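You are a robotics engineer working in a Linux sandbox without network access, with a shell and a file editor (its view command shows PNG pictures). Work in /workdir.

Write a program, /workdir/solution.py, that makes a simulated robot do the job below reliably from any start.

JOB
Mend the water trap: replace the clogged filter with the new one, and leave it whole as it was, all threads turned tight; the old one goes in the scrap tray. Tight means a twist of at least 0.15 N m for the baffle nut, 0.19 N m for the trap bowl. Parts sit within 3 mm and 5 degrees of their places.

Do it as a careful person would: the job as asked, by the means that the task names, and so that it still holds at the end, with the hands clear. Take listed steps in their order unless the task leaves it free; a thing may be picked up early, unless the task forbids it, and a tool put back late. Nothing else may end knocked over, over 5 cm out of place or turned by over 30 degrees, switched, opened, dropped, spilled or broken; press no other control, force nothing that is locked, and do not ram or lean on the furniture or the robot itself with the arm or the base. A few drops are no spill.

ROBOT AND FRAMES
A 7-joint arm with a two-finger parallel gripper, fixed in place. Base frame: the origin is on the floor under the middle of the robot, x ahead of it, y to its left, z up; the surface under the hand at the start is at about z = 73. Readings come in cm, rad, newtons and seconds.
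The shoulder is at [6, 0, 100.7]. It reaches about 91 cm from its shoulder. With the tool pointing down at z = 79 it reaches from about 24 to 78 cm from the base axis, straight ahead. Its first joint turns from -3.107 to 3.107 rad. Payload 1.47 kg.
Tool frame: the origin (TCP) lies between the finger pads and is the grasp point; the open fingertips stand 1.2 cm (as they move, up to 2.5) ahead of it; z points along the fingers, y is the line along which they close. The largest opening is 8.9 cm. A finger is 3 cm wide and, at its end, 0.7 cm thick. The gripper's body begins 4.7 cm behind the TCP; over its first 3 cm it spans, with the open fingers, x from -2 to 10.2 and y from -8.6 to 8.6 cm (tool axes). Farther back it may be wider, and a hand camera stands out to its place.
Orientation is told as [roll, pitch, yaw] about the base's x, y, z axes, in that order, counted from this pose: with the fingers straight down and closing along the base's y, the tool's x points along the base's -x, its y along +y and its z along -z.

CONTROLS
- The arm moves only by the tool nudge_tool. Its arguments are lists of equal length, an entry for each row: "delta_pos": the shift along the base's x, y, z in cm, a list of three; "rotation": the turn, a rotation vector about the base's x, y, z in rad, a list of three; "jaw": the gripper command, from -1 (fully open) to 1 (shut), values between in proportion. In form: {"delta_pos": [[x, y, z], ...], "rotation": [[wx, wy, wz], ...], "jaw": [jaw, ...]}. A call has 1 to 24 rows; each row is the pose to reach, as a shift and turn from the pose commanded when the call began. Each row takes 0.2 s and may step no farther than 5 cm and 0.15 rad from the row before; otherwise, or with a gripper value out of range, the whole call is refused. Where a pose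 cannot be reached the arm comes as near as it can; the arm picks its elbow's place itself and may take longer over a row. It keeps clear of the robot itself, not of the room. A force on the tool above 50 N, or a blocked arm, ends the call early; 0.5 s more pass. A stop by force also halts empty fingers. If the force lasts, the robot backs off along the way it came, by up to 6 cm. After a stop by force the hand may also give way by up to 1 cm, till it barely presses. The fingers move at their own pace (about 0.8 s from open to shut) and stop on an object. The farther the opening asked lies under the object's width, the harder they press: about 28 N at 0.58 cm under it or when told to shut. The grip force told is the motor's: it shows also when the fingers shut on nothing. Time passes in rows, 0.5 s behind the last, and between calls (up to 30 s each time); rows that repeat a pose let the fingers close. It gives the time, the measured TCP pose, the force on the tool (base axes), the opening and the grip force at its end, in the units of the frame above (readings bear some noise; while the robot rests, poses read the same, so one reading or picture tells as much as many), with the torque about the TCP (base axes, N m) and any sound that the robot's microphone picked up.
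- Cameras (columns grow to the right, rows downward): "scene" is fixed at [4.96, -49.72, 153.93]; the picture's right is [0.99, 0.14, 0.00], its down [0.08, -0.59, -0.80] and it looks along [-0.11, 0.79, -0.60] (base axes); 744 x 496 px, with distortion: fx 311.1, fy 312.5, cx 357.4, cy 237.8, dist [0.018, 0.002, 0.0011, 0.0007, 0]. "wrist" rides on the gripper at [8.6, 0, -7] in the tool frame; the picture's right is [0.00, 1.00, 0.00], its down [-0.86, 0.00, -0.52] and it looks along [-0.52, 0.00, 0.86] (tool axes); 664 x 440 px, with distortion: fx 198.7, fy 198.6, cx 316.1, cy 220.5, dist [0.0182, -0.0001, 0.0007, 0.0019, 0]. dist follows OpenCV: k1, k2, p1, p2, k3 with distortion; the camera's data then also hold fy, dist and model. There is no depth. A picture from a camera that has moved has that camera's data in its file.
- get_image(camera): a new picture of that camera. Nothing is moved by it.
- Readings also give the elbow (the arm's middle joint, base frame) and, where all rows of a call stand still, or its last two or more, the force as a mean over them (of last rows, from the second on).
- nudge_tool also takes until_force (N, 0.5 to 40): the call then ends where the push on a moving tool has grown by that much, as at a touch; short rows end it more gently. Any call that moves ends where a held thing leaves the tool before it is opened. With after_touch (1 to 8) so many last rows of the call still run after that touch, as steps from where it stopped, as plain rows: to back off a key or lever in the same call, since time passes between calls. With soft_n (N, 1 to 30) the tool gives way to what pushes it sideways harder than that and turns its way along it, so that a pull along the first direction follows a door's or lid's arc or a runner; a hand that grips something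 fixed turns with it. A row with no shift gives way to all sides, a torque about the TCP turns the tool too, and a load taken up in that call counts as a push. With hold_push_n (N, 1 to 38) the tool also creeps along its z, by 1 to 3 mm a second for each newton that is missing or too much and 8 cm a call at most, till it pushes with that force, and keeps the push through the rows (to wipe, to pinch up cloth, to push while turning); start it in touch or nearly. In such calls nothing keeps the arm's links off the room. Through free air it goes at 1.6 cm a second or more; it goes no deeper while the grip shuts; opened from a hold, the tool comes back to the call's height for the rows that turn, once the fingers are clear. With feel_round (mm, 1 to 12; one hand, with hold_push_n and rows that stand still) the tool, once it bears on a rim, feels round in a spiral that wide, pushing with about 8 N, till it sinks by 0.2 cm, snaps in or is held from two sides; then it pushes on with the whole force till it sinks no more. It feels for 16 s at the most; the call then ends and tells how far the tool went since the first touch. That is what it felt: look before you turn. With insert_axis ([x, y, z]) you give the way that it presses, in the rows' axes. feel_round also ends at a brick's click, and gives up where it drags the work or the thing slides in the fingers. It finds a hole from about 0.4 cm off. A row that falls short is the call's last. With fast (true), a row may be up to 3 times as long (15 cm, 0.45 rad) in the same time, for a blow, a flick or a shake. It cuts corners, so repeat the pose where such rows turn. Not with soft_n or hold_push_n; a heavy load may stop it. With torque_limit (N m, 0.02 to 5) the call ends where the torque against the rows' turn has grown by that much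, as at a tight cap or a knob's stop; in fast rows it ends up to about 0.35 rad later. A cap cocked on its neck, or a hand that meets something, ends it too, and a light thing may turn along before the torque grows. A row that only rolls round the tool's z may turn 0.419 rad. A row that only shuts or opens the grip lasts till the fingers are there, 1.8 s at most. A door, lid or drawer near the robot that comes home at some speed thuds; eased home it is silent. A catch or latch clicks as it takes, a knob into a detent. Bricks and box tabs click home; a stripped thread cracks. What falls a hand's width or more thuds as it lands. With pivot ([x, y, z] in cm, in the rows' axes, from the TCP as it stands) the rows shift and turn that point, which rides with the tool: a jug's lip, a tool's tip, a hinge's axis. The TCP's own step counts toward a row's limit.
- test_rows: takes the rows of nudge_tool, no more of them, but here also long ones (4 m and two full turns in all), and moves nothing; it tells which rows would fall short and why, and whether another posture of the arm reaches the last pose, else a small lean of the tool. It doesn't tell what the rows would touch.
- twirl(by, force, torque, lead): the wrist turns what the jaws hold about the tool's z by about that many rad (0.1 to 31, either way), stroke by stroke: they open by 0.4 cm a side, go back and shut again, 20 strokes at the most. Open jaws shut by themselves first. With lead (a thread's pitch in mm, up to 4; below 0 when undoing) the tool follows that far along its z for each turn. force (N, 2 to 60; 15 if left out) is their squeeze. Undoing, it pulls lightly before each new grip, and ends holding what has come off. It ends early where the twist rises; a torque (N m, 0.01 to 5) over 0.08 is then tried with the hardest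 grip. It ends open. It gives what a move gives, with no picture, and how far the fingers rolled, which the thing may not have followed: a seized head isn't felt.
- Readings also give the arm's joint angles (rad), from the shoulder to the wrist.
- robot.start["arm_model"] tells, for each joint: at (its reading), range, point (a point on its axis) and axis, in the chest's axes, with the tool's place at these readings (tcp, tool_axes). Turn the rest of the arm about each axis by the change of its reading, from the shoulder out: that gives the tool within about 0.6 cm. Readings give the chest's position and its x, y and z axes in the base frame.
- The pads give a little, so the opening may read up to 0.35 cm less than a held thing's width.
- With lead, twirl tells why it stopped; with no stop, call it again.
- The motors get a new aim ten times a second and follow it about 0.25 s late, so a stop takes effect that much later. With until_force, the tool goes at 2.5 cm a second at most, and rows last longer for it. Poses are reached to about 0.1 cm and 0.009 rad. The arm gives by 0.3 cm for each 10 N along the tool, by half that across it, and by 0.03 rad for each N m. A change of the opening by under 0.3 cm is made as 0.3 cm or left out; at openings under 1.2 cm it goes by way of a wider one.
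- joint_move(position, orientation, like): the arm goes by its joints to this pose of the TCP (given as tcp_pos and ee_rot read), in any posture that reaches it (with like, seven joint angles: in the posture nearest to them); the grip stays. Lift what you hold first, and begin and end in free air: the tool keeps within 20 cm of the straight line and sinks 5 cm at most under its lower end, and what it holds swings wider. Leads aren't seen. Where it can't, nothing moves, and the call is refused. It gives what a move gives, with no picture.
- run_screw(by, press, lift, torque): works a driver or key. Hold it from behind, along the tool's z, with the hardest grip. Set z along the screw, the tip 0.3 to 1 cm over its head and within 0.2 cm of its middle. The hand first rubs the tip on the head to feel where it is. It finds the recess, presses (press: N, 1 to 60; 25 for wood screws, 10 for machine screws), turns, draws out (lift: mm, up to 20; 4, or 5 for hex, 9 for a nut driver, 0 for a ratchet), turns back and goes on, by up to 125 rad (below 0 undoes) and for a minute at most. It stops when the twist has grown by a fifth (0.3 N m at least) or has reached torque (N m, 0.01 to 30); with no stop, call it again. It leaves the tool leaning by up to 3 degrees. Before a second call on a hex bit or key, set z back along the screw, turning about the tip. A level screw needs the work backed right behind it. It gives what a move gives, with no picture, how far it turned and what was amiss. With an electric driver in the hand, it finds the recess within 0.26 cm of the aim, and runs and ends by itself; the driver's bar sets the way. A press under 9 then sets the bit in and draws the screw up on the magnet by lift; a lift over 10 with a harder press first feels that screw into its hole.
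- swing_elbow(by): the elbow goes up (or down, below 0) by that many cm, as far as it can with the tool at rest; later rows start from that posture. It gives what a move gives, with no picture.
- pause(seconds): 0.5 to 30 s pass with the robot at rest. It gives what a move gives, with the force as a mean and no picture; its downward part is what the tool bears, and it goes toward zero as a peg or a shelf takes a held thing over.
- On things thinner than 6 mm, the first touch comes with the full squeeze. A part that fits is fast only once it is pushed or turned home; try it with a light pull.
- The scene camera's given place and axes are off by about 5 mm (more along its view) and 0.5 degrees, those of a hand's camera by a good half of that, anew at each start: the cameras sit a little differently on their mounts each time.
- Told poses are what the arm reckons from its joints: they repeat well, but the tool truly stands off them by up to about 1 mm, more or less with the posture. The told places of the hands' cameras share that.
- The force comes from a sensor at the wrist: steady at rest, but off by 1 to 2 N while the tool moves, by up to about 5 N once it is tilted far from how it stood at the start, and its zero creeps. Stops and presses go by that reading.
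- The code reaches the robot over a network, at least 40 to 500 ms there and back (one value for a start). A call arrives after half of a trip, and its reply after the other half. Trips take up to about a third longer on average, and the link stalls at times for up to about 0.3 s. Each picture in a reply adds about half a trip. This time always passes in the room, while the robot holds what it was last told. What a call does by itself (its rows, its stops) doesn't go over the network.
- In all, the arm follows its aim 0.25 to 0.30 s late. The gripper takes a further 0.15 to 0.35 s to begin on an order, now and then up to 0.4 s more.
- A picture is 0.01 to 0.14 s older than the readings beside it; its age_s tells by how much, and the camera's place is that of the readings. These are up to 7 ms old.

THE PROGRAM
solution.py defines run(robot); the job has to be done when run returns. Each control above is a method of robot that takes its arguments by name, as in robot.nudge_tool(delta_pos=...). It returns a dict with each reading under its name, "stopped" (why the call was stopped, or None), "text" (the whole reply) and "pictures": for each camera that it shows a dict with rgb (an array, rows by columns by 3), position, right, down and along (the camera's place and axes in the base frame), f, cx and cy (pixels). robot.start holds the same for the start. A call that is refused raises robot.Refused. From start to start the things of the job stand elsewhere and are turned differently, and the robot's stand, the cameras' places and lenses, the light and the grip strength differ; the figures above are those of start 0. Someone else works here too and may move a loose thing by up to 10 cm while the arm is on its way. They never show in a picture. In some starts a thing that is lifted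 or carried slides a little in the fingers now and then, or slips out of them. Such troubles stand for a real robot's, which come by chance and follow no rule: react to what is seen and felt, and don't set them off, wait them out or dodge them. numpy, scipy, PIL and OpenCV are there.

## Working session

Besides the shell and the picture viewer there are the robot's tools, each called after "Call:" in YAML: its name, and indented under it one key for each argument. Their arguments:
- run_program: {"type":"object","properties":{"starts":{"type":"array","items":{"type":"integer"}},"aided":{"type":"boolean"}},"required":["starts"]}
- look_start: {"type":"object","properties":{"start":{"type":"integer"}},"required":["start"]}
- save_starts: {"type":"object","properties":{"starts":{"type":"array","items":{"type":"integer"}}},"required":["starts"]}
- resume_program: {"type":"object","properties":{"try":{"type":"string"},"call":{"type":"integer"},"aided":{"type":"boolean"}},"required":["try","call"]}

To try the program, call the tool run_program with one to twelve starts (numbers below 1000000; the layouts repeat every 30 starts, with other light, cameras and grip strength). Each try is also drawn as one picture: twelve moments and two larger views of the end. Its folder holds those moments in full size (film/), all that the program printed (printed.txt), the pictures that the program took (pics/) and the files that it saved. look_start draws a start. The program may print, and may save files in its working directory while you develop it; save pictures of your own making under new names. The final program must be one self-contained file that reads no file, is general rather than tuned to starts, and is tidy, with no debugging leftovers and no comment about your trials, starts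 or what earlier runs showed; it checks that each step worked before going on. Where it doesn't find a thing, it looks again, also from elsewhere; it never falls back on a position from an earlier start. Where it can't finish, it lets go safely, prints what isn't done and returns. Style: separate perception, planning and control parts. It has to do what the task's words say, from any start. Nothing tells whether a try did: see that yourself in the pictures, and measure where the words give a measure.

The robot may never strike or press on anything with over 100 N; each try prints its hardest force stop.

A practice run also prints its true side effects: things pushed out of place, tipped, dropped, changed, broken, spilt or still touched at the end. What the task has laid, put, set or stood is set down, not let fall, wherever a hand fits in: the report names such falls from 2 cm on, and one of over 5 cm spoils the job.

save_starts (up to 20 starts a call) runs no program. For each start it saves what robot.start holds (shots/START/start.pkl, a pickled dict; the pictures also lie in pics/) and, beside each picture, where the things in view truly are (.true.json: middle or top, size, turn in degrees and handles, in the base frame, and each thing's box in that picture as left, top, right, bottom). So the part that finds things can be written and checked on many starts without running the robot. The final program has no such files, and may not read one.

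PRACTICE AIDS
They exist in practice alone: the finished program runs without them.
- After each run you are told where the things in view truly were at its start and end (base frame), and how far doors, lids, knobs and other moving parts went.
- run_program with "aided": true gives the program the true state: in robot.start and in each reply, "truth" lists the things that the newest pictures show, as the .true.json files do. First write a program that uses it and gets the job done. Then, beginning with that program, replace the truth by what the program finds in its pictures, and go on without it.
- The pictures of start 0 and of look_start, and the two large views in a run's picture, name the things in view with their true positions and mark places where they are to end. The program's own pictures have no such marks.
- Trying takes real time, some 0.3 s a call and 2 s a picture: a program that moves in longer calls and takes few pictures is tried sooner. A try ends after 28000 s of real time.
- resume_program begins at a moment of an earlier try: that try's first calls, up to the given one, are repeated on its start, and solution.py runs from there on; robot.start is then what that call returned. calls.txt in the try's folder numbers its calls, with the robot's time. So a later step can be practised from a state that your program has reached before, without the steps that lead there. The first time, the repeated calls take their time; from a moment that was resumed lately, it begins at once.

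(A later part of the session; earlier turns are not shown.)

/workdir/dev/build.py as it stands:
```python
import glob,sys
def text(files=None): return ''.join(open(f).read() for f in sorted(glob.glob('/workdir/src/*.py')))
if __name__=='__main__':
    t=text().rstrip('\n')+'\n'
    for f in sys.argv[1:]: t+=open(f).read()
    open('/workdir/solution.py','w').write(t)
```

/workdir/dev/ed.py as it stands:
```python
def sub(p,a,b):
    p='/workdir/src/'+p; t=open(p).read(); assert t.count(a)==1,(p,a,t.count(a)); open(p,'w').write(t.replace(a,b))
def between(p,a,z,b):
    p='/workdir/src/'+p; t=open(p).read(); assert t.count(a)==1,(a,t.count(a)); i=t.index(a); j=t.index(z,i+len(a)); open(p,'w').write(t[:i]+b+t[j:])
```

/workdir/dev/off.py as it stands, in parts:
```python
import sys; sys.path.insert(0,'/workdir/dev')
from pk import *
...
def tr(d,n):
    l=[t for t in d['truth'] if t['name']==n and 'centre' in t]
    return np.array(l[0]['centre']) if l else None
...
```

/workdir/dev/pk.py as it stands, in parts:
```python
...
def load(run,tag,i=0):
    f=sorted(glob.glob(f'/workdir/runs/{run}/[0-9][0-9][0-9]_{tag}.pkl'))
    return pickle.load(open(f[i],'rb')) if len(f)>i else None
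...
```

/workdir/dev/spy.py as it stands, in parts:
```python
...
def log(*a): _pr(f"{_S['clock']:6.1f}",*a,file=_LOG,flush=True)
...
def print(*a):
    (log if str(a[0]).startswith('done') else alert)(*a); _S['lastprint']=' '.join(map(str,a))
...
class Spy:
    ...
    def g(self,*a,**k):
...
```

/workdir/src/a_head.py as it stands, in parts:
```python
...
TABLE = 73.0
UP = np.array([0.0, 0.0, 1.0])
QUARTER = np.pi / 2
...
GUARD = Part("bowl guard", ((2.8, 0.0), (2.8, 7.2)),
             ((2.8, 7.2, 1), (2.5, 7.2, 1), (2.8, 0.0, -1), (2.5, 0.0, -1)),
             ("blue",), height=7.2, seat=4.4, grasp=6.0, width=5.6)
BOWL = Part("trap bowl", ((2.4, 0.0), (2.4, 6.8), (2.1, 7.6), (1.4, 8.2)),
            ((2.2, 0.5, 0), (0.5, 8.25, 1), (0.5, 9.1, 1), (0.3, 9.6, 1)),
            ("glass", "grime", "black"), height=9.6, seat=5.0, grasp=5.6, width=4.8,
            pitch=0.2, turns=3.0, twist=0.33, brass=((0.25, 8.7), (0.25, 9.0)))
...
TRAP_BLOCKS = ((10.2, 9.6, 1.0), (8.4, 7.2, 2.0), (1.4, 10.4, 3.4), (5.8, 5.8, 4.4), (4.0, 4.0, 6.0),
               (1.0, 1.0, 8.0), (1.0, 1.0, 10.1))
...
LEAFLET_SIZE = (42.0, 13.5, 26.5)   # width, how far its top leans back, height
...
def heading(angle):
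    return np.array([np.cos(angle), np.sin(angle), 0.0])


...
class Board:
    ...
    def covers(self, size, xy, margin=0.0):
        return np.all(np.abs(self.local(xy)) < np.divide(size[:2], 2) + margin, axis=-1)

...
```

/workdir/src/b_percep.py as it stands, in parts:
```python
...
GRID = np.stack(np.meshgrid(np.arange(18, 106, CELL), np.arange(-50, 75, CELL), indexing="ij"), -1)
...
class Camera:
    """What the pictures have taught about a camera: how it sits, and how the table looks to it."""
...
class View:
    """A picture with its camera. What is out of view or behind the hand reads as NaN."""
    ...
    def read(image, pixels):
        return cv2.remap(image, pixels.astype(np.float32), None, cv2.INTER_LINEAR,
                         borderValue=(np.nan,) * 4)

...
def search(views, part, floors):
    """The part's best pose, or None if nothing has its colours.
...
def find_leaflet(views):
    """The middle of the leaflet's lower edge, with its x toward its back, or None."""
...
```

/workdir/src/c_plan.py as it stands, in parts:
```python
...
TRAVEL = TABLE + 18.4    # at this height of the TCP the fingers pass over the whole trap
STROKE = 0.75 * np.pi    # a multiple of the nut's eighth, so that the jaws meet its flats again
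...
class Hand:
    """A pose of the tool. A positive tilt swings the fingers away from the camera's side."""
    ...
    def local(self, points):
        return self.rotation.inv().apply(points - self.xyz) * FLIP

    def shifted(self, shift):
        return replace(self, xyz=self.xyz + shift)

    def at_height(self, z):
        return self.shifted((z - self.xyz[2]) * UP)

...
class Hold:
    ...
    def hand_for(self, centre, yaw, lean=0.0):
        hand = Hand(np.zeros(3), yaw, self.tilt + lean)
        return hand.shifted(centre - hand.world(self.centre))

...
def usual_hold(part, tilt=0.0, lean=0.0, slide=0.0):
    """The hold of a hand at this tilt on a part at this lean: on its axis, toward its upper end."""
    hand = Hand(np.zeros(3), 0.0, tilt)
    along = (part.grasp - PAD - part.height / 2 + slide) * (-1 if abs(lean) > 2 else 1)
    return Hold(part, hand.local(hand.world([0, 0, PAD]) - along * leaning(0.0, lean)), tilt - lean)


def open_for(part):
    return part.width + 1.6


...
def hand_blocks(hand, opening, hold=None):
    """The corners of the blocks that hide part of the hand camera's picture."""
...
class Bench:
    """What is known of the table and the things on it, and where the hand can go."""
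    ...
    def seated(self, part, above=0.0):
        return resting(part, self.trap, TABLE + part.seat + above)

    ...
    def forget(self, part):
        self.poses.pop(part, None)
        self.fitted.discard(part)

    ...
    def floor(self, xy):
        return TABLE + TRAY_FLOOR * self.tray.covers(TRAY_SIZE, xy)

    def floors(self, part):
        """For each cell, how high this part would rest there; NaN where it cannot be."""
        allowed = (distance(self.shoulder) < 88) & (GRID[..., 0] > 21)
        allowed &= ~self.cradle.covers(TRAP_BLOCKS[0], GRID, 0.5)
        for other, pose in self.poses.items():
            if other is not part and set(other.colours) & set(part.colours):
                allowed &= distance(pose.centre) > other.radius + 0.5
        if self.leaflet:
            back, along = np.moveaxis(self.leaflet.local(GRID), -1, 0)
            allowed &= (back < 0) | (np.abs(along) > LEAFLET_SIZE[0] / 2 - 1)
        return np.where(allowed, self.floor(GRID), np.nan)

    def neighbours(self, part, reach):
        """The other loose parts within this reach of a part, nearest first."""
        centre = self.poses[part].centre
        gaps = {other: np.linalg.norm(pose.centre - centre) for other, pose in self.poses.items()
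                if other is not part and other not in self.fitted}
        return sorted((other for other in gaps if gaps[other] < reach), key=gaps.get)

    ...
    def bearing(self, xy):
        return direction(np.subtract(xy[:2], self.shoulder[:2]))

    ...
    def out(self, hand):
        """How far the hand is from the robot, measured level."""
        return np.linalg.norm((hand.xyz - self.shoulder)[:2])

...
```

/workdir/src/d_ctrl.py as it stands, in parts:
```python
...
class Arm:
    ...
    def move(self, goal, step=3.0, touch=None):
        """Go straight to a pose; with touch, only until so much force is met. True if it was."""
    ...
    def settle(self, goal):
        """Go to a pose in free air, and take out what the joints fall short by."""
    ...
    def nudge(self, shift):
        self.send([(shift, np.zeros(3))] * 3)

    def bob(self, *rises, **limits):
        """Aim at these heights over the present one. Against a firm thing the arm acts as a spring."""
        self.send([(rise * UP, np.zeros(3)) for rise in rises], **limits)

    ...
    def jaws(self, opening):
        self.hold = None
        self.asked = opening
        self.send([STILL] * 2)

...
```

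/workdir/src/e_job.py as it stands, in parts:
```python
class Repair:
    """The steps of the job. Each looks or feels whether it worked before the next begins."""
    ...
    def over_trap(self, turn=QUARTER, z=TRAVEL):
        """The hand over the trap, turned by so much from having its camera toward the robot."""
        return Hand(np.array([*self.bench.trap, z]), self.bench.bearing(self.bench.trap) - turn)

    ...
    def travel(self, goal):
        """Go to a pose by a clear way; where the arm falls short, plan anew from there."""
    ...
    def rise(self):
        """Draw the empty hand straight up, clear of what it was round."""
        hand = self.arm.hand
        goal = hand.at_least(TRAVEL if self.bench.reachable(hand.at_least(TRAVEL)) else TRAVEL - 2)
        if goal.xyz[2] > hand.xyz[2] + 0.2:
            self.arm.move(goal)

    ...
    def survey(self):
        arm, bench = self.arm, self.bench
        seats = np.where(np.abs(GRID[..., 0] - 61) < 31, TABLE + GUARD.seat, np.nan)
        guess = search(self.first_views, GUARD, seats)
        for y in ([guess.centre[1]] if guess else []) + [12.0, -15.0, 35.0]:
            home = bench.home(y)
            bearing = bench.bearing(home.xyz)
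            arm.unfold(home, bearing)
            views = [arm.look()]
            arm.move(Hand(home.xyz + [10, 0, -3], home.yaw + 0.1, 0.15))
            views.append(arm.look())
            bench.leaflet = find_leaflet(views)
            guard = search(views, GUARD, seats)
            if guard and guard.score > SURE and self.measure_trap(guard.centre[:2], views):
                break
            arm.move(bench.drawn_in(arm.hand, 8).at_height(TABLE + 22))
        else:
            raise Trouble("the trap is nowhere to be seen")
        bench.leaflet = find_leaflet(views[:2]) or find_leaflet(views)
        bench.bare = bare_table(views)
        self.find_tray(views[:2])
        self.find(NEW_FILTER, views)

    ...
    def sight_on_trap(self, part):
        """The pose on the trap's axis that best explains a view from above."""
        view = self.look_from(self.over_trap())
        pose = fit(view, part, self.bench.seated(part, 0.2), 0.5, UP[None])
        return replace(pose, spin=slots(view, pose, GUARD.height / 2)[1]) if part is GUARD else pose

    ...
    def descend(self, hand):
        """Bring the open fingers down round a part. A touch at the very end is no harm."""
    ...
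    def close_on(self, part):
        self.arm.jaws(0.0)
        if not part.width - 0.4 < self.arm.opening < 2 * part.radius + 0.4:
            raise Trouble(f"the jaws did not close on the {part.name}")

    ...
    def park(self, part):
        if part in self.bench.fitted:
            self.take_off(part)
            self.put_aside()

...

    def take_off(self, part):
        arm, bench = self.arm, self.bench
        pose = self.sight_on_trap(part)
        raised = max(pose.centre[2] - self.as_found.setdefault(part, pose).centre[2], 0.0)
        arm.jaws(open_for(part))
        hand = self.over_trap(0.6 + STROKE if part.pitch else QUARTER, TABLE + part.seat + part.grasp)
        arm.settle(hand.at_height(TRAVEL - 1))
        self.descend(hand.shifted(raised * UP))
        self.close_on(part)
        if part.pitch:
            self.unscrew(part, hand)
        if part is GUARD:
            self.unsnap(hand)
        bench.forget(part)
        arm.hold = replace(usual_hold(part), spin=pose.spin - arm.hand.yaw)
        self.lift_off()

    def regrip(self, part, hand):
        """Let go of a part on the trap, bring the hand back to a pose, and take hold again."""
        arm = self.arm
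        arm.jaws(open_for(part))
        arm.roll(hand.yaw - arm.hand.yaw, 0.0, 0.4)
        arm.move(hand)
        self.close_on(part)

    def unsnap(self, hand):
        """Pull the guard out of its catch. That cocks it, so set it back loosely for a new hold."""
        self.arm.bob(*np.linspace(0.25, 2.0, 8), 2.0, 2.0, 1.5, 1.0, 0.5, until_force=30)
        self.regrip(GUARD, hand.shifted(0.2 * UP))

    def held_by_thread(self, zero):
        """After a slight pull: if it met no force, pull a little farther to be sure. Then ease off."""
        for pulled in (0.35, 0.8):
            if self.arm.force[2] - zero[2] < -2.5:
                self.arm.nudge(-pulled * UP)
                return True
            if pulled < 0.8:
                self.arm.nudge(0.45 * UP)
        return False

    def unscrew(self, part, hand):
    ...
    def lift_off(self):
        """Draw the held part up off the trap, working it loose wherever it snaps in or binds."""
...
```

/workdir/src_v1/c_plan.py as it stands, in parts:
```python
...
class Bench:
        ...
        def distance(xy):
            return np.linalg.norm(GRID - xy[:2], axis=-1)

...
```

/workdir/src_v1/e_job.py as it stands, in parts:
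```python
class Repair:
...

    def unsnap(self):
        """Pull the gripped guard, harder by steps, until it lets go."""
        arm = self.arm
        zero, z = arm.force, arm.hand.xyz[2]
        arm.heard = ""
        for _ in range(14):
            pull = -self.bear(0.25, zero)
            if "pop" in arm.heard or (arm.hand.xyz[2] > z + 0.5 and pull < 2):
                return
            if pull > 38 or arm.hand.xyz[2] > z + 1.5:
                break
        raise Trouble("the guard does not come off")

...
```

```bash
cd /workdir; cut -c1-200 runs/031_start73/log.txt | grep -v "##" | head -24; python3 - <<'EOF'
import pickle,glob,numpy as np
d=pickle.load(open(sorted(glob.glob('/workdir/runs/031_start73/*.pkl'))[1],'rb')); print(d['last'])
EOF
echo; awk '$1>30 && $1<80' runs/031_start78/log.txt | cut -c1-190
```

```text
   0.0 > survey call 0
   3.7      1 joint 0 {'position': [46.0, 6.041666666666667, 105.0], 'orientation': [0.0, 0.0, -0.2501283726480078], 'like': [0.14987162735199222, 0.0, 0.0, 1.8, 0.0, 1.3, -2.741592653589793]} [46.0, 
   5.5      3 nudge 5  [56.04, 6.11, 102.05] [-0.147, -0.154] F [0.3, 0.2, 0.5] M 0.0 o 8.88 q7 -2.822  
   5.5 >> measure_trap call 4
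  11.2      5 nudge 13  [74.22, -18.47, 92.22] [-0.014, -0.827] F [0.2, 0.3, 0.0] M 0.0 o 8.88 q7 -2.611  ['out of reach, approached as far as the arm can: row 12 (row 12: the arm is stretched; short 
  12.2      6 nudge 2  [74.3, -18.67, 92.09] [-0.016, -0.838] F [0.5, 0.1, -0.2] M 0.0 o 8.88 q7 -2.608  ['out of reach, approached as far as the arm can: row 1 (row 1: the arm is stretched; short by 
  13.2      7 nudge 2  [74.28, -18.78, 92.01] [-0.016, -0.838] F [0.4, 0.0, -0.3] M 0.0 o 8.88 q7 -2.608  ['out of reach, approached as far as the arm can: row 1 (row 1: the arm is stretched; short by
  14.7      8 nudge 2  [74.28, -18.92, 91.91] [-0.015, -0.836] F [0.2, 0.1, 0.3] M 0.0 o 8.88 q7 -2.611  ['out of reach, approached as far as the arm can: row 1 (row 1: the arm is stretched; short by 
  16.0      10 nudge 2  [74.06, -18.83, 92.91] [-0.012, -0.836] F [-0.1, 0.4, 0.3] M 0.0 o 8.88 q7 -2.611  ['out of reach, approached as far as the arm can: row 1 (row 1: the arm is stretched; short b
  16.8      11 nudge 2  [73.95, -18.85, 93.26] [-0.012, -0.836] F [0.5, 0.2, 0.2] M 0.0 o 8.88 q7 -2.609  ['out of reach, approached as far as the arm can: row 1 (row 1: the arm is stretched; short by
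  18.1      12 nudge 12  [74.01, -19.02, 93.38] [-0.019, -1.005] F [0.3, 0.3, 0.2] M 0.0 o 8.88 q7 -2.431  ['out of reach, approached as far as the arm can: row 2 (row 2: the arm is stretched; short b
  19.1      13 nudge 2  [73.98, -19.0, 93.57] [-0.019, -1.003] F [-0.3, 0.2, 0.4] M 0.0 o 8.88 q7 -2.429  ['out of reach, approached as far as the arm can: row 1 (row 1: the arm is stretched; short by
  19.9      14 nudge 2  [73.87, -19.02, 94.08] [-0.021, -1.003] F [0.0, -0.1, 0.2] M 0.0 o 8.88 q7 -2.429  ['out of reach, approached as far as the arm can: row 1 (row 1: the arm is stretched; short b
  20.9      15 nudge 10  [73.84, -19.03, 94.03] [-0.021, -1.128] F [0.3, -0.1, 0.4] M 0.0 o 8.88 q7 -2.304  ['out of reach, approached as far as the arm can: row 2 (row 2: the arm is stretched; short 
  22.4      16 nudge 2  [73.7, -19.03, 94.56] [-0.026, -1.128] F [0.2, 0.1, 0.2] M -0.01 o 8.88 q7 -2.304  
  23.2      17 nudge 9  [73.64, -19.04, 94.53] [-0.024, -1.143] F [0.9, 0.3, 0.1] M -0.01 o 8.88 q7 -2.286  ['out of reach, approached as far as the arm can: row 1 (row 1: the arm is stretched; short 
  23.2 > stand_clear call 17
  24.2      18 nudge 2  [73.64, -19.02, 94.52] [-0.024, -1.145] F [0.34, 0.24, 0.19] M 0.0 o 8.88 q7 -2.285  
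  26.1      19 nudge 5  [64.05, -16.34, 99.51] [-0.024, -1.145] F [0.4, -0.1, 0.2] M 0.0 o 8.88 q7 -2.276  
{'stopped': None, 'text': "clock: 5.5\ntcp_pos: [56.04, 6.11, 102.05]\nee_rot: [-0.005, -0.147, -0.154]\nft_force: [0.3, 0.2, 0.5]\nmoment: [-0.03, 0.07, 0.0]\nopening: 8.88\ngripper_force: 0.0\njoint angles: [0.272, -0.021, -0.129, 1.948, -0.058, 1.075, -2.822]\nelbow: [10.62, 0.6, 130.1]\njoints allow a turn about the tool's z of: [5.76, -0.175]\nchest position: [-0.01, -0.0, 100.71]\nchest axes: [[1.0, 0.0, 0.0], [0.0, 1.0, 0.0], [0.0, 0.0, 1.0]]", 'clock': 5.5, 'tcp_pos': [56.04, 6.11, 102.05], 'ee_rot': [-0.005, -0.147, -0.154], 'ft_force': [0.3, 0.2, 0.5], 'moment': [-0.03, 0.07, 0.0], 'opening': 8.88, 'gripper_force': 0.0, 'joint angles': [0.272, -0.021, -0.129, 1.948, -0.058, 1.075, -2.822], 'elbow': [10.62, 0.6, 130.1], "joints allow a turn about the tool's z of": [5.76, -0.175], 'chest position': [-0.01, -0.0, 100.71], 'chest axes': [[1.0, 0.0, 0.0], [0.0, 1.0, 0.0], [0.0, 0.0, 1.0]]}

  33.0      13 nudge 14  [59.8, 30.4, 91.39] [0.005, -1.885] F [-0.3, 0.0, 0.0] M 0.0 o 8.88 q7 -0.881  
  33.0    = find None [59.47 30.38 74.7 ] [0. 0. 1.] 0.86 err [ 0.17 -0.23  0.  ]
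  33.0    = trap [69.13 29.87] mount [ 0.09  0.03 -0.48  0.01 -0.   -0.  ] Board(xy=array([51.5, 30. ]), yaw=np.float64(1.6), score=np.float64(0.8815670195281075)) Board(xy=array([72.5, -2. 
  33.0 done: find the trap, the tray and the new filter
  33.0 > park.bowlguard call 14
  33.0 >> take_off.bowlguard call 14
  33.0 >>> sight_on_trap.bowlguard call 14
  36.1      15 nudge 8  [69.1, 29.8, 91.4] [0.005, -1.131] F [-0.1, 0.1, 0.3] M 0.0 o 8.88 q7 -1.63  
  36.1    = sight_on_trap Pose(centre=array([69.13, 29.87, 80.83]), axis=array([0., 0., 1.]), score=0.7331154938992185, spin=np.float64(-0.49346987714046925))
  38.5      17 nudge 2  [69.08, 29.8, 91.4] [0.003, -1.133] F [-0.03, 0.02, 0.1] M 0.0 o 7.2 q7 -1.628  
  39.7      18 nudge 2  [69.17, 29.95, 90.42] [0.002, -1.133] F [-0.5, -0.2, 0.1] M 0.0 o 7.2 q7 -1.625  
  40.9      19 nudge 2  [69.12, 29.83, 90.39] [-0.007, -1.124] F [-0.3, -0.3, -0.3] M 0.0 o 7.2 q7 -1.634  
  44.4      20 nudge 14 {'until_force': 6} [69.11, 29.94, 83.36] [0.005, -1.131] F [0.1, -0.1, 0.2] M 0.01 o 7.2 q7 -1.639  
  45.7      21 nudge 2  [69.12, 29.85, 83.44] [-0.003, -1.131] F [-0.2, -0.1, 0.3] M 0.0 o 7.2 q7 -1.635  
  48.1      22 nudge 2  [69.1, 29.83, 83.46] [-0.003, -1.127] F [-2.36, -1.28, 0.88] M 0.02 o 5.56 q7 -1.639  
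  48.1 >>> unsnap call 22
  51.5      23 nudge 13 {'until_force': 30} [69.11, 29.84, 83.48] [-0.005, -1.13] F [-1.4, -0.9, -11.4] M -0.02 o 5.56 q7 -1.634  
  53.9      24 nudge 2  [69.11, 29.83, 83.5] [-0.005, -1.13] F [-1.03, -0.53, -1.3] M 0.0 o 7.2 q7 -1.634  
  55.1      25 nudge 1  [69.12, 29.81, 83.88] [-0.002, -1.131] F [-0.3, 0.0, 0.0] M 0.01 o 7.2 q7 -1.635  
  56.3      26 nudge 2  [69.19, 29.88, 83.68] [-0.002, -1.12] F [-0.2, -0.4, 0.1] M 0.0 o 7.2 q7 -1.642  
  58.6      27 nudge 2  [69.1, 29.84, 83.71] [-0.002, -1.122] F [-2.97, -1.79, 0.91] M 0.01 o 5.56 q7 -1.642  
  58.6 >>> lift_off call 27
  59.9      28 nudge 17 {'until_force': 4} [69.09, 29.84, 83.71] [-0.002, -1.122] F [-1.8, -1.1, 0.1] M 0.01 o 5.56 q7 -1.641 in row 3: the force on the tool changed by as much a 
  59.9   in hand bowl guard [-0.19 -0.01 -2.71] 0
  59.9 >>>> work_loose call 28
  61.3      29 nudge 3  [69.1, 29.84, 83.71] [-0.002, -1.122] F [-3.95, -2.36, -1.15] M 0.01 o 5.56 q7 -1.641  
  62.8      30 nudge 3  [69.1, 29.84, 83.71] [-0.002, -1.122] F [-2.45, -1.7, -5.23] M 0.01 o 5.56 q7 -1.641  
  64.2      31 nudge 3  [69.1, 29.84, 83.71] [-0.002, -1.122] F [-2.18, -1.68, -10.11] M 0.0 o 5.56 q7 -1.641  
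  65.6      32 nudge 3  [69.1, 29.84, 83.71] [-0.002, -1.122] F [-1.15, -1.17, -15.63] M 0.0 o 5.56 q7 -1.639  
  67.0      33 nudge 3  [69.1, 29.84, 83.71] [-0.002, -1.122] F [-1.97, 0.83, -16.92] M -0.02 o 5.56 q7 -1.639  
  68.5      34 nudge 3  [69.1, 29.85, 83.72] [-0.002, -1.122] F [-2.58, -0.48, -16.62] M -0.01 o 5.56 q7 -1.639  
  69.9      35 nudge 3  [69.1, 29.85, 83.72] [-0.002, -1.122] F [-0.89, -0.59, -17.08] M -0.01 o 5.56 q7 -1.639  
  71.3      36 nudge 3  [69.1, 29.85, 83.73] [-0.002, -1.122] F [1.71, 0.39, -18.04] M -0.03 o 5.56 q7 -1.637  
  72.7      37 nudge 3  [69.11, 29.85, 83.73] [-0.002, -1.122] F [-2.52, -0.34, -16.93] M -0.05 o 5.56 q7 -1.635  
  74.1      38 nudge 3  [69.11, 29.86, 83.74] [-0.002, -1.122] F [-1.84, 1.12, -17.36] M -0.05 o 5.56 q7 -1.635  
  75.5      39 nudge 3  [69.12, 29.86, 83.74] [-0.002, -1.124] F [-4.37, 0.19, -16.59] M -0.05 o 5.6 q7 -1.635  
  76.9      40 nudge 3  [69.12, 29.85, 83.76] [-0.002, -1.124] F [-14.15, -5.9, -0.18] M -0.07 o 5.56 q7 -1.632  
  76.9    = work_loose False
  76.9 ## trouble: the bowl guard does not come off
  76.9 > recover.bowlguard call 40
  79.6      41 nudge 2  [69.11, 29.86, 83.77] [-0.002, -1.124] F [-1.39, -0.19, -1.44] M 0.01 o 7.2 q7 -1.634  
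```

```bash
cd /workdir; ls -lt dev/*.py | awk '{print $6,$7,$8,$9}' | head -24; cat dev/pull.py dev/pull2.py; for i in 8 9 10; do echo "--- e$i"; cat dev/e$i.py | head -40; done
```

```text
Jan 1 10:00 dev/spy.py
Jan 1 09:20 dev/e12.py
Jan 1 09:16 dev/snap3.py
Jan 1 09:06 dev/e11.py
Jan 1 08:40 dev/t10.py
Jan 1 08:39 dev/t12.py
Jan 1 08:38 dev/t11.py
Jan 1 07:56 dev/pull2.py
Jan 1 07:44 dev/e10.py
Jan 1 07:28 dev/pull.py
Jan 1 07:26 dev/snap2.py
Jan 1 07:17 dev/ed.py
Jan 1 07:15 dev/snap.py
Jan 1 06:37 dev/t9.py
Jan 1 06:36 dev/t8.py
Jan 1 06:35 dev/v7.py
Jan 1 06:35 dev/v6.py
Jan 1 06:16 dev/drop.py
Jan 1 06:08 dev/t7.py
Jan 1 05:48 dev/v5.py
Jan 1 04:42 dev/t6.py
Jan 1 04:35 dev/x1.py
Jan 1 04:34 dev/v4.py
Jan 1 04:33 dev/v1.py
import glob,re,sys
for f in sorted(glob.glob(f'runs/{sys.argv[1]}*/log.txt')):
    t=open(f).read(); out=[]
    tr=re.search(r'= trap \[(.*?)\]',t)
    for s in t.split('take_off.bowlguard call')[1:]:
        if 'lift_off call' not in s: continue
        i=s.index('lift_off call'); pre=re.findall(r'F \[([-\d.]+), ([-\d.]+), ([-\d.]+)\] M (\S+) o (\S+)',s[:i])[-1]
        s=re.split(r'put_aside call|lower_onto|trouble',s[i:])[0]
        a=s.split('heard: pop'); F=lambda x:[float(z) for z in re.findall(r'F \[[-\d.]+, [-\d.]+, ([-\d.]+)\]',x)] or [0]
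        out.append(f"({float(pre[0]):.0f},{float(pre[1]):.0f}){-min(F(a[0])):.0f}"+(f">{-min(F(a[1])):.0f}" if len(a)>1 else '!'))
    print(f[5:-8],tr and tr.group(1),*out)
import glob,re,sys
for f in sorted(glob.glob(f'runs/{sys.argv[1]}*/log.txt')):
    t=open(f).read(); out=[]
    for s in t.split('> unsnap call')[1:]:
        s=re.split(r'put_aside call|lower_onto|trouble',s)[0]
        l=s.split('\n')[1]; a=s[s.index('lift_off'):] if 'lift_off' in s else ''
        F=[float(z) for z in re.findall(r'F \[[-\d.]+, [-\d.]+, ([-\d.]+)\]',a)] or [0]
        out.append(('pop' if 'pop' in l else 'no ')+('S' if 'in row' in l else ' ')+f"{-min(F):2.0f}"+('p' if 'pop' in a else ' '))
    print(f[5:-8].ljust(13),'|'.join(out),'presses',t.count("'until_force': 2}"),'feel',t.count("'feel_round'"),'trouble',t.count('## trouble'))
--- e8
def run(robot):
    a=Arm(robot); a.jaw=J(4.2)
    a.go([55,15,100]); home(a,[55,15,100],-1.57)
    y=np.radians(-178+22.5+90)
    a.go([64,15,90],[0,0,y]); a.go([64,15,85.45]); grip(a,0); short(a,'grip')
    for k in range(8):
        a.go(rpy=Rot.from_euler('z',0.02)*a.R,hold=2); short(a,'undo')
    a.go(rpy=Rot.from_euler('z',0.5)*a.R,hold=2); short(a,'undo'); tr(a)
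    a.go(rpy=Rot.from_euler('z',-1.5)*a.R,rstep=0.1,torque_limit=0.08); short(a,'lim')
    for k in range(36):
        a.go(rpy=Rot.from_euler('z',-0.02)*a.R,hold=2); short(a,'do')
        if k%6==5: tr(a)
    grip(a,4.2); a.go([64,15,92])
--- e9
def tl(a,n):
    t=truth(a.last,n); return (t['centre'],t['yaw'],t['tilt']) if t else None
def run(robot):
    a=Arm(robot); a.jaw=J(5)
    c=np.array([64,15.]); Y=[0,0,-1.57]
    a.go([54.5,18.1,90],[0,0,-3.0],jaw=J(4.5)); a.go([54.5,18.1,77.3]); grip(a,0)
    a.go([54.5,18.1,89]); a.go([c[0],c[1],89],Y)
    def camchk():
        w=robot.get_image(camera='wrist')['pictures']['wrist']; d=a.last; R=Rot.from_euler('xyz',d['ee_rot']).as_matrix()@R0
        print('cam',np.round(R.T@(w['position']-d['tcp_pos']),3),np.round(R.T@w['along'],4))
    camchk()
    for dx,dy in [(0.1,0),(0.2,0),(0,0.2),(0.3,0),(0,-0.3),(0,0)]:
        a.go([64+dx,15+dy,87.9]); down(a,82.5,0.3,4,tag=f'filter {dx} {dy}'); print('   ',tl(a,'new filter'))
        if dx or dy: a.go([64+dx,15+dy,88.5],step=1)
    grip(a,4.2); a.go(a.p+[0,0,8]); camchk()
    y=np.radians(177+22.5-270)
    a.go([49.7,29.1,90],[0,0,y]); a.go([49.7,29.1,75.95]); camchk(); grip(a,0); a.go([49.7,29.1,88]); 
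    a.go([c[0],c[1],88]); camchk()
    for dx,dy in [(0.3,0),(0,0.3),(0.2,0),(0,0.2),(0.15,0),(0,-0.15),(0.1,0),(0,0)]:
        a.go([64+dx,15+dy,87],[0,0,y]); down(a,85,0.1,3,tag=f'nut {dx} {dy}'); print('   ',tl(a,'baffle nut'))
        z=a.p[2]
        a.go(a.p+[0,0,-0.25],hold=2); short(a,'  push')
        a.go(a.p+[0,0,-0.03],[0,0,y-1.5],rstep=0.3,hold=2); short(a,'  turn'); print('   ',tl(a,'baffle nut'))
        a.go([a.p[0],a.p[1],z+0.3],hold=2); short(a,'  pull')
        if a.last['mean force'][2]<-1.5:
            a.go([a.p[0],a.p[1],z+0.1],[0,0,y+0.6],rstep=0.3)
        a.go([a.p[0],a.p[1],87],step=0.3,until_force=5); short(a,'  up')
    down(a,85,0.1,3); grip(a,4.2); a.go(a.p+[0,0,5])
--- e10

def _exp(robot):
    r=Repair(robot); r.find=lambda *a:None; r.survey()
    for c in range(8):
        try:
            r.take_off(GUARD); r.lower_onto_trap(GUARD); r.bench.mark_fitted(GUARD); r.arm.jaws(7.2); r.rise()
            log('OPEN',c); r.snap_home(); log('ENDSNAP')
        except Trouble as t: print('trouble',t); log('ENDSNAP'); r.arm.jaws(7.2); r.rise(); r.bench.mark_fitted(GUARD)
_run=_exp
def alert(*a): log('##',*a)
```

```bash
cd /workdir; for r in runs/*_start{18,24,48,54,78,84,108,114}; do [ -f $r/printed.txt ] && { echo "== $r"; head -12 $r/printed.txt | cut -c1-170; }; done 2>/dev/null | head -120
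```

```text
== runs/013_start18
rim 22.4 [69.02, 30.05, 86.89] -1.13 F [ 0.2 -0.1  1.2] M 0.01 5.09 0.3 stopped in row 9: the force on the tool changed by
guard 31.4 [68.99, 29.99, 83.45] -1.13 F [-2.47 -1.05  1.79] M -0.01 5.55 27.4 
  in hand 32.5 bowl guard [ 0.    0.02 -2.46] tilt 0 tcp [68.99 29.99 83.46] open 5.55 27.5
  pull 32.5 [68.99, 29.99, 83.46] -1.13 F [ 0.5  0.2 -3.4] M 0.0 5.55 27.5 
  pull 33.5 [68.98, 29.99, 83.46] -1.13 F [ 5.3  2.3 -7.6] M 0.0 5.55 27.8 
  pull 34.5 [68.98, 29.99, 83.46] -1.13 F [ 10.2   5.5 -11.7] M 0.0 5.55 27.3 
  pull 35.5 [68.95, 29.98, 83.48] -1.13 F [ 15.6   8.  -15.7] M -0.04 5.55 27.6 
  ! 36.6 None ['heard: pop']
  pull 36.6 [68.82, 29.88, 84.91] -1.13 F [ 6.2  2.5 -0.5] M -0.09 5.55 27.4 
set bowl guard 47.1 [49.56, 38.44, 79.03] -1.12 F [ 0.1 -0.2  0.9] M 0.01 5.55 27.1 stopped in row 9: the force on the tool changed by
grip trap bowl 61.1 [69.05, 29.97, 83.67] -2.52 F [3.19 0.06 0.59] M 0.02 4.75 27.5 
  MOVED 122.5 trap bowl [69.0, 30.0, 83.3] -> [69.0, 30.1, 83.7] 137.0 -88.0 0 tcp [69.01 30.07 84.59]
== runs/025_start48
END trouble the guard does not snap in 776.2 calls 419 cpu 6
== runs/026_start48
373 slide baffle nut [ 4.32  1.24 -9.46] tilt 103 tcp [49.07, 44.49, 86.0]
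373 DROP baffle nut at [49.07, 44.49, 86.0] None
376 trouble: the baffle nut slipped out of the fingers
416 slide clogged filter [ -6.18   0.56 -10.76] tilt 180 tcp [55.42, 30.69, 88.03]
416 DROP clogged filter at [55.42, 30.69, 88.03] None
418 trouble: the clogged filter slipped out of the fingers
506 MOVED new filter [59.3, 30.6, 74.7] -> [69.0, 29.9, 80.9] tilt 0 tcp [53.07, 40.28, 83.13] ['sight.bafflenut']
512 trouble: the fingers met something on the way down
544 trouble: the fingers met something on the way down
END done: check the scrap tray 1278.5 calls 698 cpu 34
== runs/027_start48
END  660.5 calls 356 cpu 7
== runs/028_start48
1.9 5.18 
1.9 hold [-6.87 -3.19 19.64] 5.65 
2.4 5.15 
2.4 hold [-10.66  -4.69  28.1 ] 5.11 
2.9 5.15 
2.9 hold [-11.73  -5.92  28.69] 6.12 
3.4 5.18 
3.4 hold [-14.11  -5.38  36.22] 5.83 
END  116.7 calls 55 cpu 4
== runs/029_start48
1.9 5.18  4.100000000000001 [ 0.4  0.1 -1.4] 0.29999999999999716
2.4 5.26  4.300000000000004 [ 0.5 -0.2 -0.5] 0.3100000000000023
2.9 5.15  5.0 [ 0.2 -0.2 -0.4] 0.29999999999999716
3.4 5.18  4.5 [-0.2 -0.2 -0.9] 3.539999999999992
3.4 5.18  4.599999999999994 [-0.5 -0.1 -1.1] 3.3400000000000034
END  65.3 calls 25 cpu 4
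== runs/031_start78
77 trouble: the bowl guard does not come off
125 trouble: the bowl guard does not come off
173 trouble: the bowl guard does not come off
222 trouble: the bowl guard does not come off
269 trouble: the bowl guard does not come off
269 stopped: giving up on the bowl guard. Not done: take off the bowl guard; take off the trap bowl; take off the baffle nut; put the clogged filter in the scrap tray; fi
END stopped: giving up on the bowl guard. No 275.8 calls 158 cpu 8
== runs/026_start84
423 ['lower_onto_trap.newfilter'] stopped in row 4: it sank and bears again, or is held from two sides; the commanded pose is now the measured one ['the tool went since t
442 slide baffle nut [ -7.27   0.24 -11.35] tilt 103 tcp [69.01, 29.95, 87.85]
442 DROP baffle nut at [69.01, 29.95, 87.85] None
445 trouble: the baffle nut slipped out of the fingers
499 MOVED baffle nut [37.0, 20.6, 74.1] -> [37.0, 20.8, 73.7] tilt 0 tcp [37.23, 18.79, 75.87] ['put_down']
706 slide trap bowl [-10.29 -12.95 -15.14] tilt 94 tcp [68.98, 30.07, 91.47]
706 DROP trap bowl at [68.98, 30.07, 91.47] None
708 slide trap bowl [ 1.78  2.09 -0.19] tilt 90 tcp [69.01, 29.97, 91.46]
709 trouble: the trap bowl slipped out of the fingers
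END done: check the scrap tray 1009.3 calls 594 cpu 37
== runs/027_start84
END  486.4 calls 296 cpu 7
== runs/022_start114
END done: check the scrap tray 817.3 calls 479 cpu 17
== runs/023_start114
END trouble 4.7 the hand met something 357.4 calls 219 cpu 5
== runs/024_start114
END trouble the bowl guard does not come off 537.0 calls 353 cpu 6
== runs/025_start114
END  504.7 calls 300 cpu 5
== runs/027_start114
END  629.4 calls 392 cpu 7
```

```bash
cd /workdir; cat > dev/e13.py <<'EOF'
def _exp(robot):
    r=Repair(robot); r.find=lambda *a:None; r.survey(); arm=r.arm
    def pull(part,tilt,turn,n):
        arm.jaws(open_for(part))
        hand=usual_hold(part,tilt).hand_for(r.bench.seated(part).centre,r.over_trap(turn).yaw,tilt-usual_hold(part,tilt).tilt)
        r.travel(hand.at_height(TRAVEL)); arm.settle(hand.at_height(TRAVEL-1)); r.descend(hand); r.close_on(part); z=arm.force; out=[]; arm.heard=''
        for k in range(n):
            arm.nudge(0.25*UP); f=arm.force-z; b=heading(r.bench.bearing(r.bench.trap)); out.append(f'{-f[2]:.0f}/{f@b:.0f}')
            if 'pop' in arm.heard: out.append('POP'); break
            if -f[2]>36: break
        _pr(part.name,tilt,turn,*out,'dz',round(arm.hand.xyz[2]-hand.xyz[2],2))
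        if 'pop' in arm.heard: arm.move(hand.shifted(0.4*UP),step=0.3)
        else: arm.nudge(-0.25*(k+1)*UP)
        arm.jaws(open_for(part)); r.rise()
    pull(GUARD,-0.6,np.pi,9)
    r.park(GUARD)
    for tilt,turn in ((0,QUARTER),(-0.3,np.pi),(-0.6,np.pi),(-0.9,np.pi),(0.6,0.35)):
        try: pull(BOWL,tilt,turn,8)
        except Trouble as t: _pr(t); arm.jaws(7); r.rise()
_run=_exp
def alert(*a): log('##',*a)
EOF
python3 dev/build.py dev/spy.py dev/e13.py; python3 -c "import solution"
```

```text
(no output)
```

Call:
run_program:
  starts: [78,114]
  aided: true

```text
start 78: the program ran to its end; ended at 252 s after 145 calls; force stops 0; side effects: none; picture: runs/032_start78/film.png
truly, at the start (base frame, cm): new filter middle [59.3, 30.6, 74.7], turned -4.0 degrees; baffle nut middle [69.0, 30.0, 83.3], turned -90.0 degrees; trap bowl middle [69.0, 30.0, 82.8], turned -90.0 degrees; bowl guard middle [69.0, 30.0, 81.0], turned -90.0 degrees; clogged filter middle [69.0, 30.0, 80.9], turned -90.0 degrees; scrap tray top [51.2, 30.0, 73.4], turned -90.0 degrees
truly, at the end (base frame, cm): new filter middle [59.3, 30.6, 74.7], turned -4.0 degrees; baffle nut middle [69.0, 30.0, 83.3], turned -90.0 degrees; trap bowl middle [69.0, 30.0, 82.8], turned -90.0 degrees; bowl guard middle [58.5, 15.8, 76.6], turned -97.0 degrees; clogged filter middle [69.0, 30.0, 80.9], turned -90.0 degrees; scrap tray top [51.2, 30.0, 73.4], turned -90.0 degrees; scrap tray middle [51.2, 30.0, 74.1], turned -90.0 degrees; water trap leaflet middle [81.3, 1.1, 86.3], turned -76.0 degrees
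bowl guard -0.6 3.141592653589793 3/1 7/3 10/5 13/7 16/8 20/11 1/-1 POP dz 1.75
trap bowl 0 1.5707963267948966 4/1 10/1 15/1 18/3 20/4 21/6 21/7 22/9 dz -0.01
trap bowl -0.3 3.141592653589793 4/1 7/3 11/5 14/7 17/9 20/11 24/14 26/15 dz 0.07
trap bowl -0.6 3.141592653589793 3/3 6/4 10/7 12/8 16/11 19/12 22/15 25/16 dz 0.11
trap bowl -0.9 3.141592653589793 3/1 5/2 9/4 12/5 16/8 18/9 22/11 25/12 dz 0.08
trap bowl 0.6 0.35 5/1 12/0 16/2 19/4 22/5 25/8 28/10 30/12 dz 0.04
END  252.1 calls 145 cpu 5

start 114: the program ran to its end; ended at 214 s after 140 calls; force stops 0; side effects: none; picture: runs/032_start114/film.png
truly, at the start (base frame, cm): new filter middle [58.6, 25.4, 74.7], turned -84.0 degrees; baffle nut middle [69.0, 30.0, 83.3], turned -90.0 degrees; trap bowl middle [69.0, 30.0, 82.8], turned -90.0 degrees; bowl guard middle [69.0, 30.0, 81.0], turned -90.0 degrees; clogged filter middle [69.0, 30.0, 80.9], turned -90.0 degrees; scrap tray top [49.6, 28.5, 73.4], turned -161.0 degrees
truly, at the end (base frame, cm): new filter middle [58.6, 25.4, 74.7], turned -84.0 degrees; baffle nut middle [69.0, 30.0, 83.3], turned -90.0 degrees; trap bowl middle [69.0, 30.0, 82.8], turned -90.0 degrees; bowl guard middle [65.0, 16.1, 76.6], turned -97.0 degrees; clogged filter middle [69.0, 30.0, 80.9], turned -90.0 degrees; scrap tray top [49.6, 28.5, 73.4], turned -161.0 degrees; scrap tray middle [49.6, 28.5, 74.1], turned -161.0 degrees; water trap leaflet middle [81.5, -0.2, 86.3], turned -102.0 degrees
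bowl guard -0.6 3.141592653589793 3/2 7/4 9/6 13/8 15/10 1/1 POP dz 1.63
trap bowl 0 1.5707963267948966 2/-1 6/-0 13/0 17/1 19/2 20/4 21/7 21/9 dz 0.04
trap bowl -0.3 3.141592653589793 3/3 6/4 9/7 12/8 16/11 18/13 22/15 25/17 dz 0.08
trap bowl -0.6 3.141592653589793 2/2 5/4 8/6 12/8 14/10 18/12 21/14 24/16 dz 0.16
trap bowl -0.9 3.141592653589793 3/2 6/4 9/5 13/7 16/8 18/10 22/12 24/14 dz 0.04
trap bowl 0.6 0.35 3/2 5/3 10/6 12/7 16/9 18/11 22/13 24/15 dz 0.07
END  213.8 calls 140 cpu 5
```

```bash
cd /workdir; cat > /tmp/p.py <<'EOF'
import sys; sys.path.insert(0,'/workdir/dev')
from ed import *
between('e_job.py','    def take_off(self, part):','    def regrip','''    def take_off(self, part):
        arm, bench = self.arm, self.bench
        pose = self.sight_on_trap(part)
        raised = max(pose.centre[2] - self.as_found.setdefault(part, pose).centre[2], 0.0)
        if part is GUARD:
            self.unsnap()
            raised = 0.2
        hand = self.over_trap(0.6 + STROKE if part.pitch else QUARTER, TABLE + part.seat + part.grasp)
        self.grip_on_trap(part, hand.shifted(raised * UP))
        if part.pitch:
            self.unscrew(part, hand)
        bench.forget(part)
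        arm.hold = replace(usual_hold(part), spin=pose.spin - arm.hand.yaw)
        self.lift_off()

    def grip_on_trap(self, part, hand):
        self.arm.jaws(open_for(part))
        self.travel(hand.at_height(TRAVEL))
        self.arm.settle(hand.at_height(TRAVEL - 1))
        self.descend(hand)
        self.close_on(part)

''')
between('e_job.py','    def unsnap(self, hand):','    def held_by_thread','''    def unsnap(self):
        """Pull the guard out of its catch, and set it back loosely for a straight hold.

        With the wrist leaning toward the robot, the shoulder has strength to spare for the pull.
        """
        hold = usual_hold(GUARD, tilt=-0.5)
        self.grip_on_trap(GUARD, hold.hand_for(self.bench.seated(GUARD).centre, self.over_trap(np.pi).yaw))
        self.arm.bob(*np.linspace(0.25, 2.5, 10), 2.5, 2.5, 2.0, 1.5, 1.0, 0.5, until_force=32)
        self.arm.jaws(open_for(GUARD))
        self.rise()

''')
between('c_plan.py','    def floors(self, part):','    def neighbours','''    def cells(self, reach):
        """The cells of the table that are within this reach and not behind the leaflet."""
        allowed = (distance(self.shoulder) < reach) & (GRID[..., 0] > 21)
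        if self.leaflet:
            back, along = np.moveaxis(self.leaflet.local(GRID), -1, 0)
            allowed &= (back < 0) | (np.abs(along) > LEAFLET_SIZE[0] / 2 - 1)
        return allowed

    def seats(self):
        """For each cell, how high the guard would sit if the trap stood there; NaN where it cannot."""
        return np.where(self.cells(73), TABLE + GUARD.seat, np.nan)

    def floors(self, part):
        """For each cell, how high a loose part would rest there; NaN where it cannot be."""
        allowed = self.cells(88) & ~self.cradle.covers(TRAP_BLOCKS[0], GRID, 0.5)
        for other, pose in self.poses.items():
            if other is not part and set(other.colours) & set(part.colours):
                allowed &= distance(pose.centre) > other.radius + 0.5
        return np.where(allowed, self.floor(GRID), np.nan)

''')
sub('e_job.py','''        seats = np.where(np.abs(GRID[..., 0] - 61) < 31, TABLE + GUARD.seat, np.nan)
        guess = search(self.first_views, GUARD, seats)
''','''        guess = search(self.first_views, GUARD, bench.seats())
''')
sub('e_job.py','guard = search(views, GUARD, seats)','guard = search(views, GUARD, bench.seats())')
EOF
python3 /tmp/p.py; cat > /tmp/t.py <<'EOF'
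exec(open('/workdir/dev/off.py').read())
import re
seen=set()
for r in sorted(glob.glob('/workdir/runs/0[23]*_start*'),reverse=True):
    s=int(r.split('start')[1]); f=sorted(glob.glob(r+'/00[12]_survey.pkl'))
    if len(f)<2 or s in seen: continue
    seen.add(s)
    ds=[pickle.load(open(x,'rb')) for x in f]; cam=Camera()
    vs=[]
    for d in ds:
        l=d['last']; vs.append(View(d['pic'],cam,hand_blocks(Hand(np.array(l['tcp_pos']),l['ee_rot'][2],-l['ee_rot'][1]),l['opening'])))
    b=Bench(np.array([6,0,100.7])); b.leaflet=find_leaflet(vs); g=search(vs,GUARD,b.seats()); t=tr(ds[1],'bowl guard')
    print(s,s%30,g and (g.centre,round(g.score,2)),t,b.leaflet and (b.leaflet.xy,round(b.leaflet.yaw,2)),'' if g and t is not None and np.linalg.norm(g.centre-t)<1.5 and g.score>0.6 else '<<<<<',flush=True)
EOF
python3 /tmp/t.py | sed 's/array//g; s/np.float64//g' > /tmp/o.txt; grep -c . /tmp/o.txt; grep "<<<\|^73\|^120" /tmp/o.txt; grep -v untwist runs/031_start75/log.txt | awk '$1>424' | cut -c1-170 | grep "=\|##\|>" | head -50
```

```text
43
80 20 (([68.96, 14.82, 81.  ]), (0.59)) [69. 15. 81.] (([ 69.5, -14.5]), (-0.08)) <<<<<
73 13 (([68.09,  5.26, 81.  ]), (0.86)) [69.  5. 81.] (([ 72.5, -20.5]), (-0.32)) 
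120 0 (([68.26, 24.77, 81.  ]), (0.67)) [69. 25. 81.] (([80.5, 16. ]), (-0.04)) 
 426.4 ## trouble: the clogged filter slipped out of the fingers
 426.4 > recover.cloggedfilter call 225
 432.4 >> sight_on_trap.cloggedfilter call 228
 435.6    = sight_on_trap Pose(centre=array([64.14, 20.07, 81.25]), axis=array([0., 0., 1.]), score=0.039159380399119925, spin=0.0)
 439.2 >> find.cloggedfilter call 232
 446.5    = find None [54.   19.17 74.7 ] [0. 0. 1.] 0.87 err [ 0.1  -0.03  0.  ]
 446.5 >> sight.newfilter call 236
 446.5    = sight True [54.84 16.67 74.7 ] [0. 0. 1.] 0.65 err [ 0.04 -0.03  0.  ]
 446.5 > scrap.cloggedfilter call 237
 446.5 >> scrapped.cloggedfilter call 237
 452.3 >>> find_tray call 239
 452.3    = Board(xy=array([46.5, 20. ]), yaw=np.float64(1.6), score=np.float64(0.9088211905893108)) {'name': 'scrap tray', 'centre': [46.2, 20.0, 74.1], 'size': [10.0, 8
 452.3 >>> sight.cloggedfilter call 239
 452.3    = sight True [53.97 19.18 74.7 ] [0. 0. 1.] 0.94 err [ 0.07 -0.02  0.  ]
 452.3    = scrapped False
 452.3 >> get.cloggedfilter call 240
 452.3 >>> make_room.cloggedfilter call 240
 452.3 >>>> move_away.bafflenut call 241
 452.3 >>>>> pick_up.bafflenut call 241
 464.1 >>>>>> approach call 243
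 467.9 >>>>>>> sight.bafflenut call 244
 467.9    = sight True [55.66 31.92 73.75] [0. 0. 1.] 1.28 err [0.06 0.02 0.05]
 469.8 >>>>>>> sight.bafflenut call 246
 469.8    = sight True [55.67 31.91 73.75] [0. 0. 1.] 1.37 err [0.07 0.01 0.05]
 469.8    = approach Hand(xyz=array([55.67, 31.91, 75.95]), yaw=np.float64(-0.9990009016414276), tilt=np.float64(0.0))
 476.3 >>>>> put_aside call 251
 478.3 >>>>>> put_down call 254
 487.1 >>>>>>> sight.bafflenut call 258
 487.1    = sight True [58.07 33.57 73.75] [0. 0. 1.] 1.29 err [ 0.07 -0.03  0.05]
 487.1 >>>> draw_out.cloggedfilter call 259
 492.7 ## trouble: the clogged filter is out of the hand's reach
 492.7 > recover.cloggedfilter call 260
 499.0 >> sight_on_trap.cloggedfilter call 263
 501.0    = sight_on_trap Pose(centre=array([64.14, 20.07, 81.25]), axis=array([0., 0., 1.]), score=0.039990339019032005, spin=0.0)
 504.8 >> find.cloggedfilter call 267
 512.4    = find None [53.99 19.15 74.7 ] [0. 0. 1.] 0.85 err [ 0.09 -0.05  0.  ]
 512.4 >> sight.newfilter call 271
 512.4    = sight True [54.8  16.65 74.7 ] [0. 0. 1.] 0.64 err [ 0.   -0.05  0.  ]
 512.4 > scrap.cloggedfilter call 272
 512.4 >> scrapped.cloggedfilter call 272
 518.1 >>> find_tray call 274
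 518.1    = Board(xy=array([46.5, 20. ]), yaw=np.float64(1.6), score=np.float64(0.9119905365418709)) {'name': 'scrap tray', 'centre': [46.2, 20.0, 74.1], 'size': [10.0, 8
 518.1 >>> sight.cloggedfilter call 274
 518.1    = sight True [53.99 19.18 74.7 ] [0. 0. 1.] 0.96 err [ 0.09 -0.02  0.  ]
 518.1    = scrapped False
 518.1 >> get.cloggedfilter call 275
 518.1 >>> make_room.cloggedfilter call 275
 518.1 >>>> draw_out.cloggedfilter call 275
 529.1 ## trouble: the clogged filter is out of the hand's reach
 529.1 > recover.cloggedfilter call 276
```

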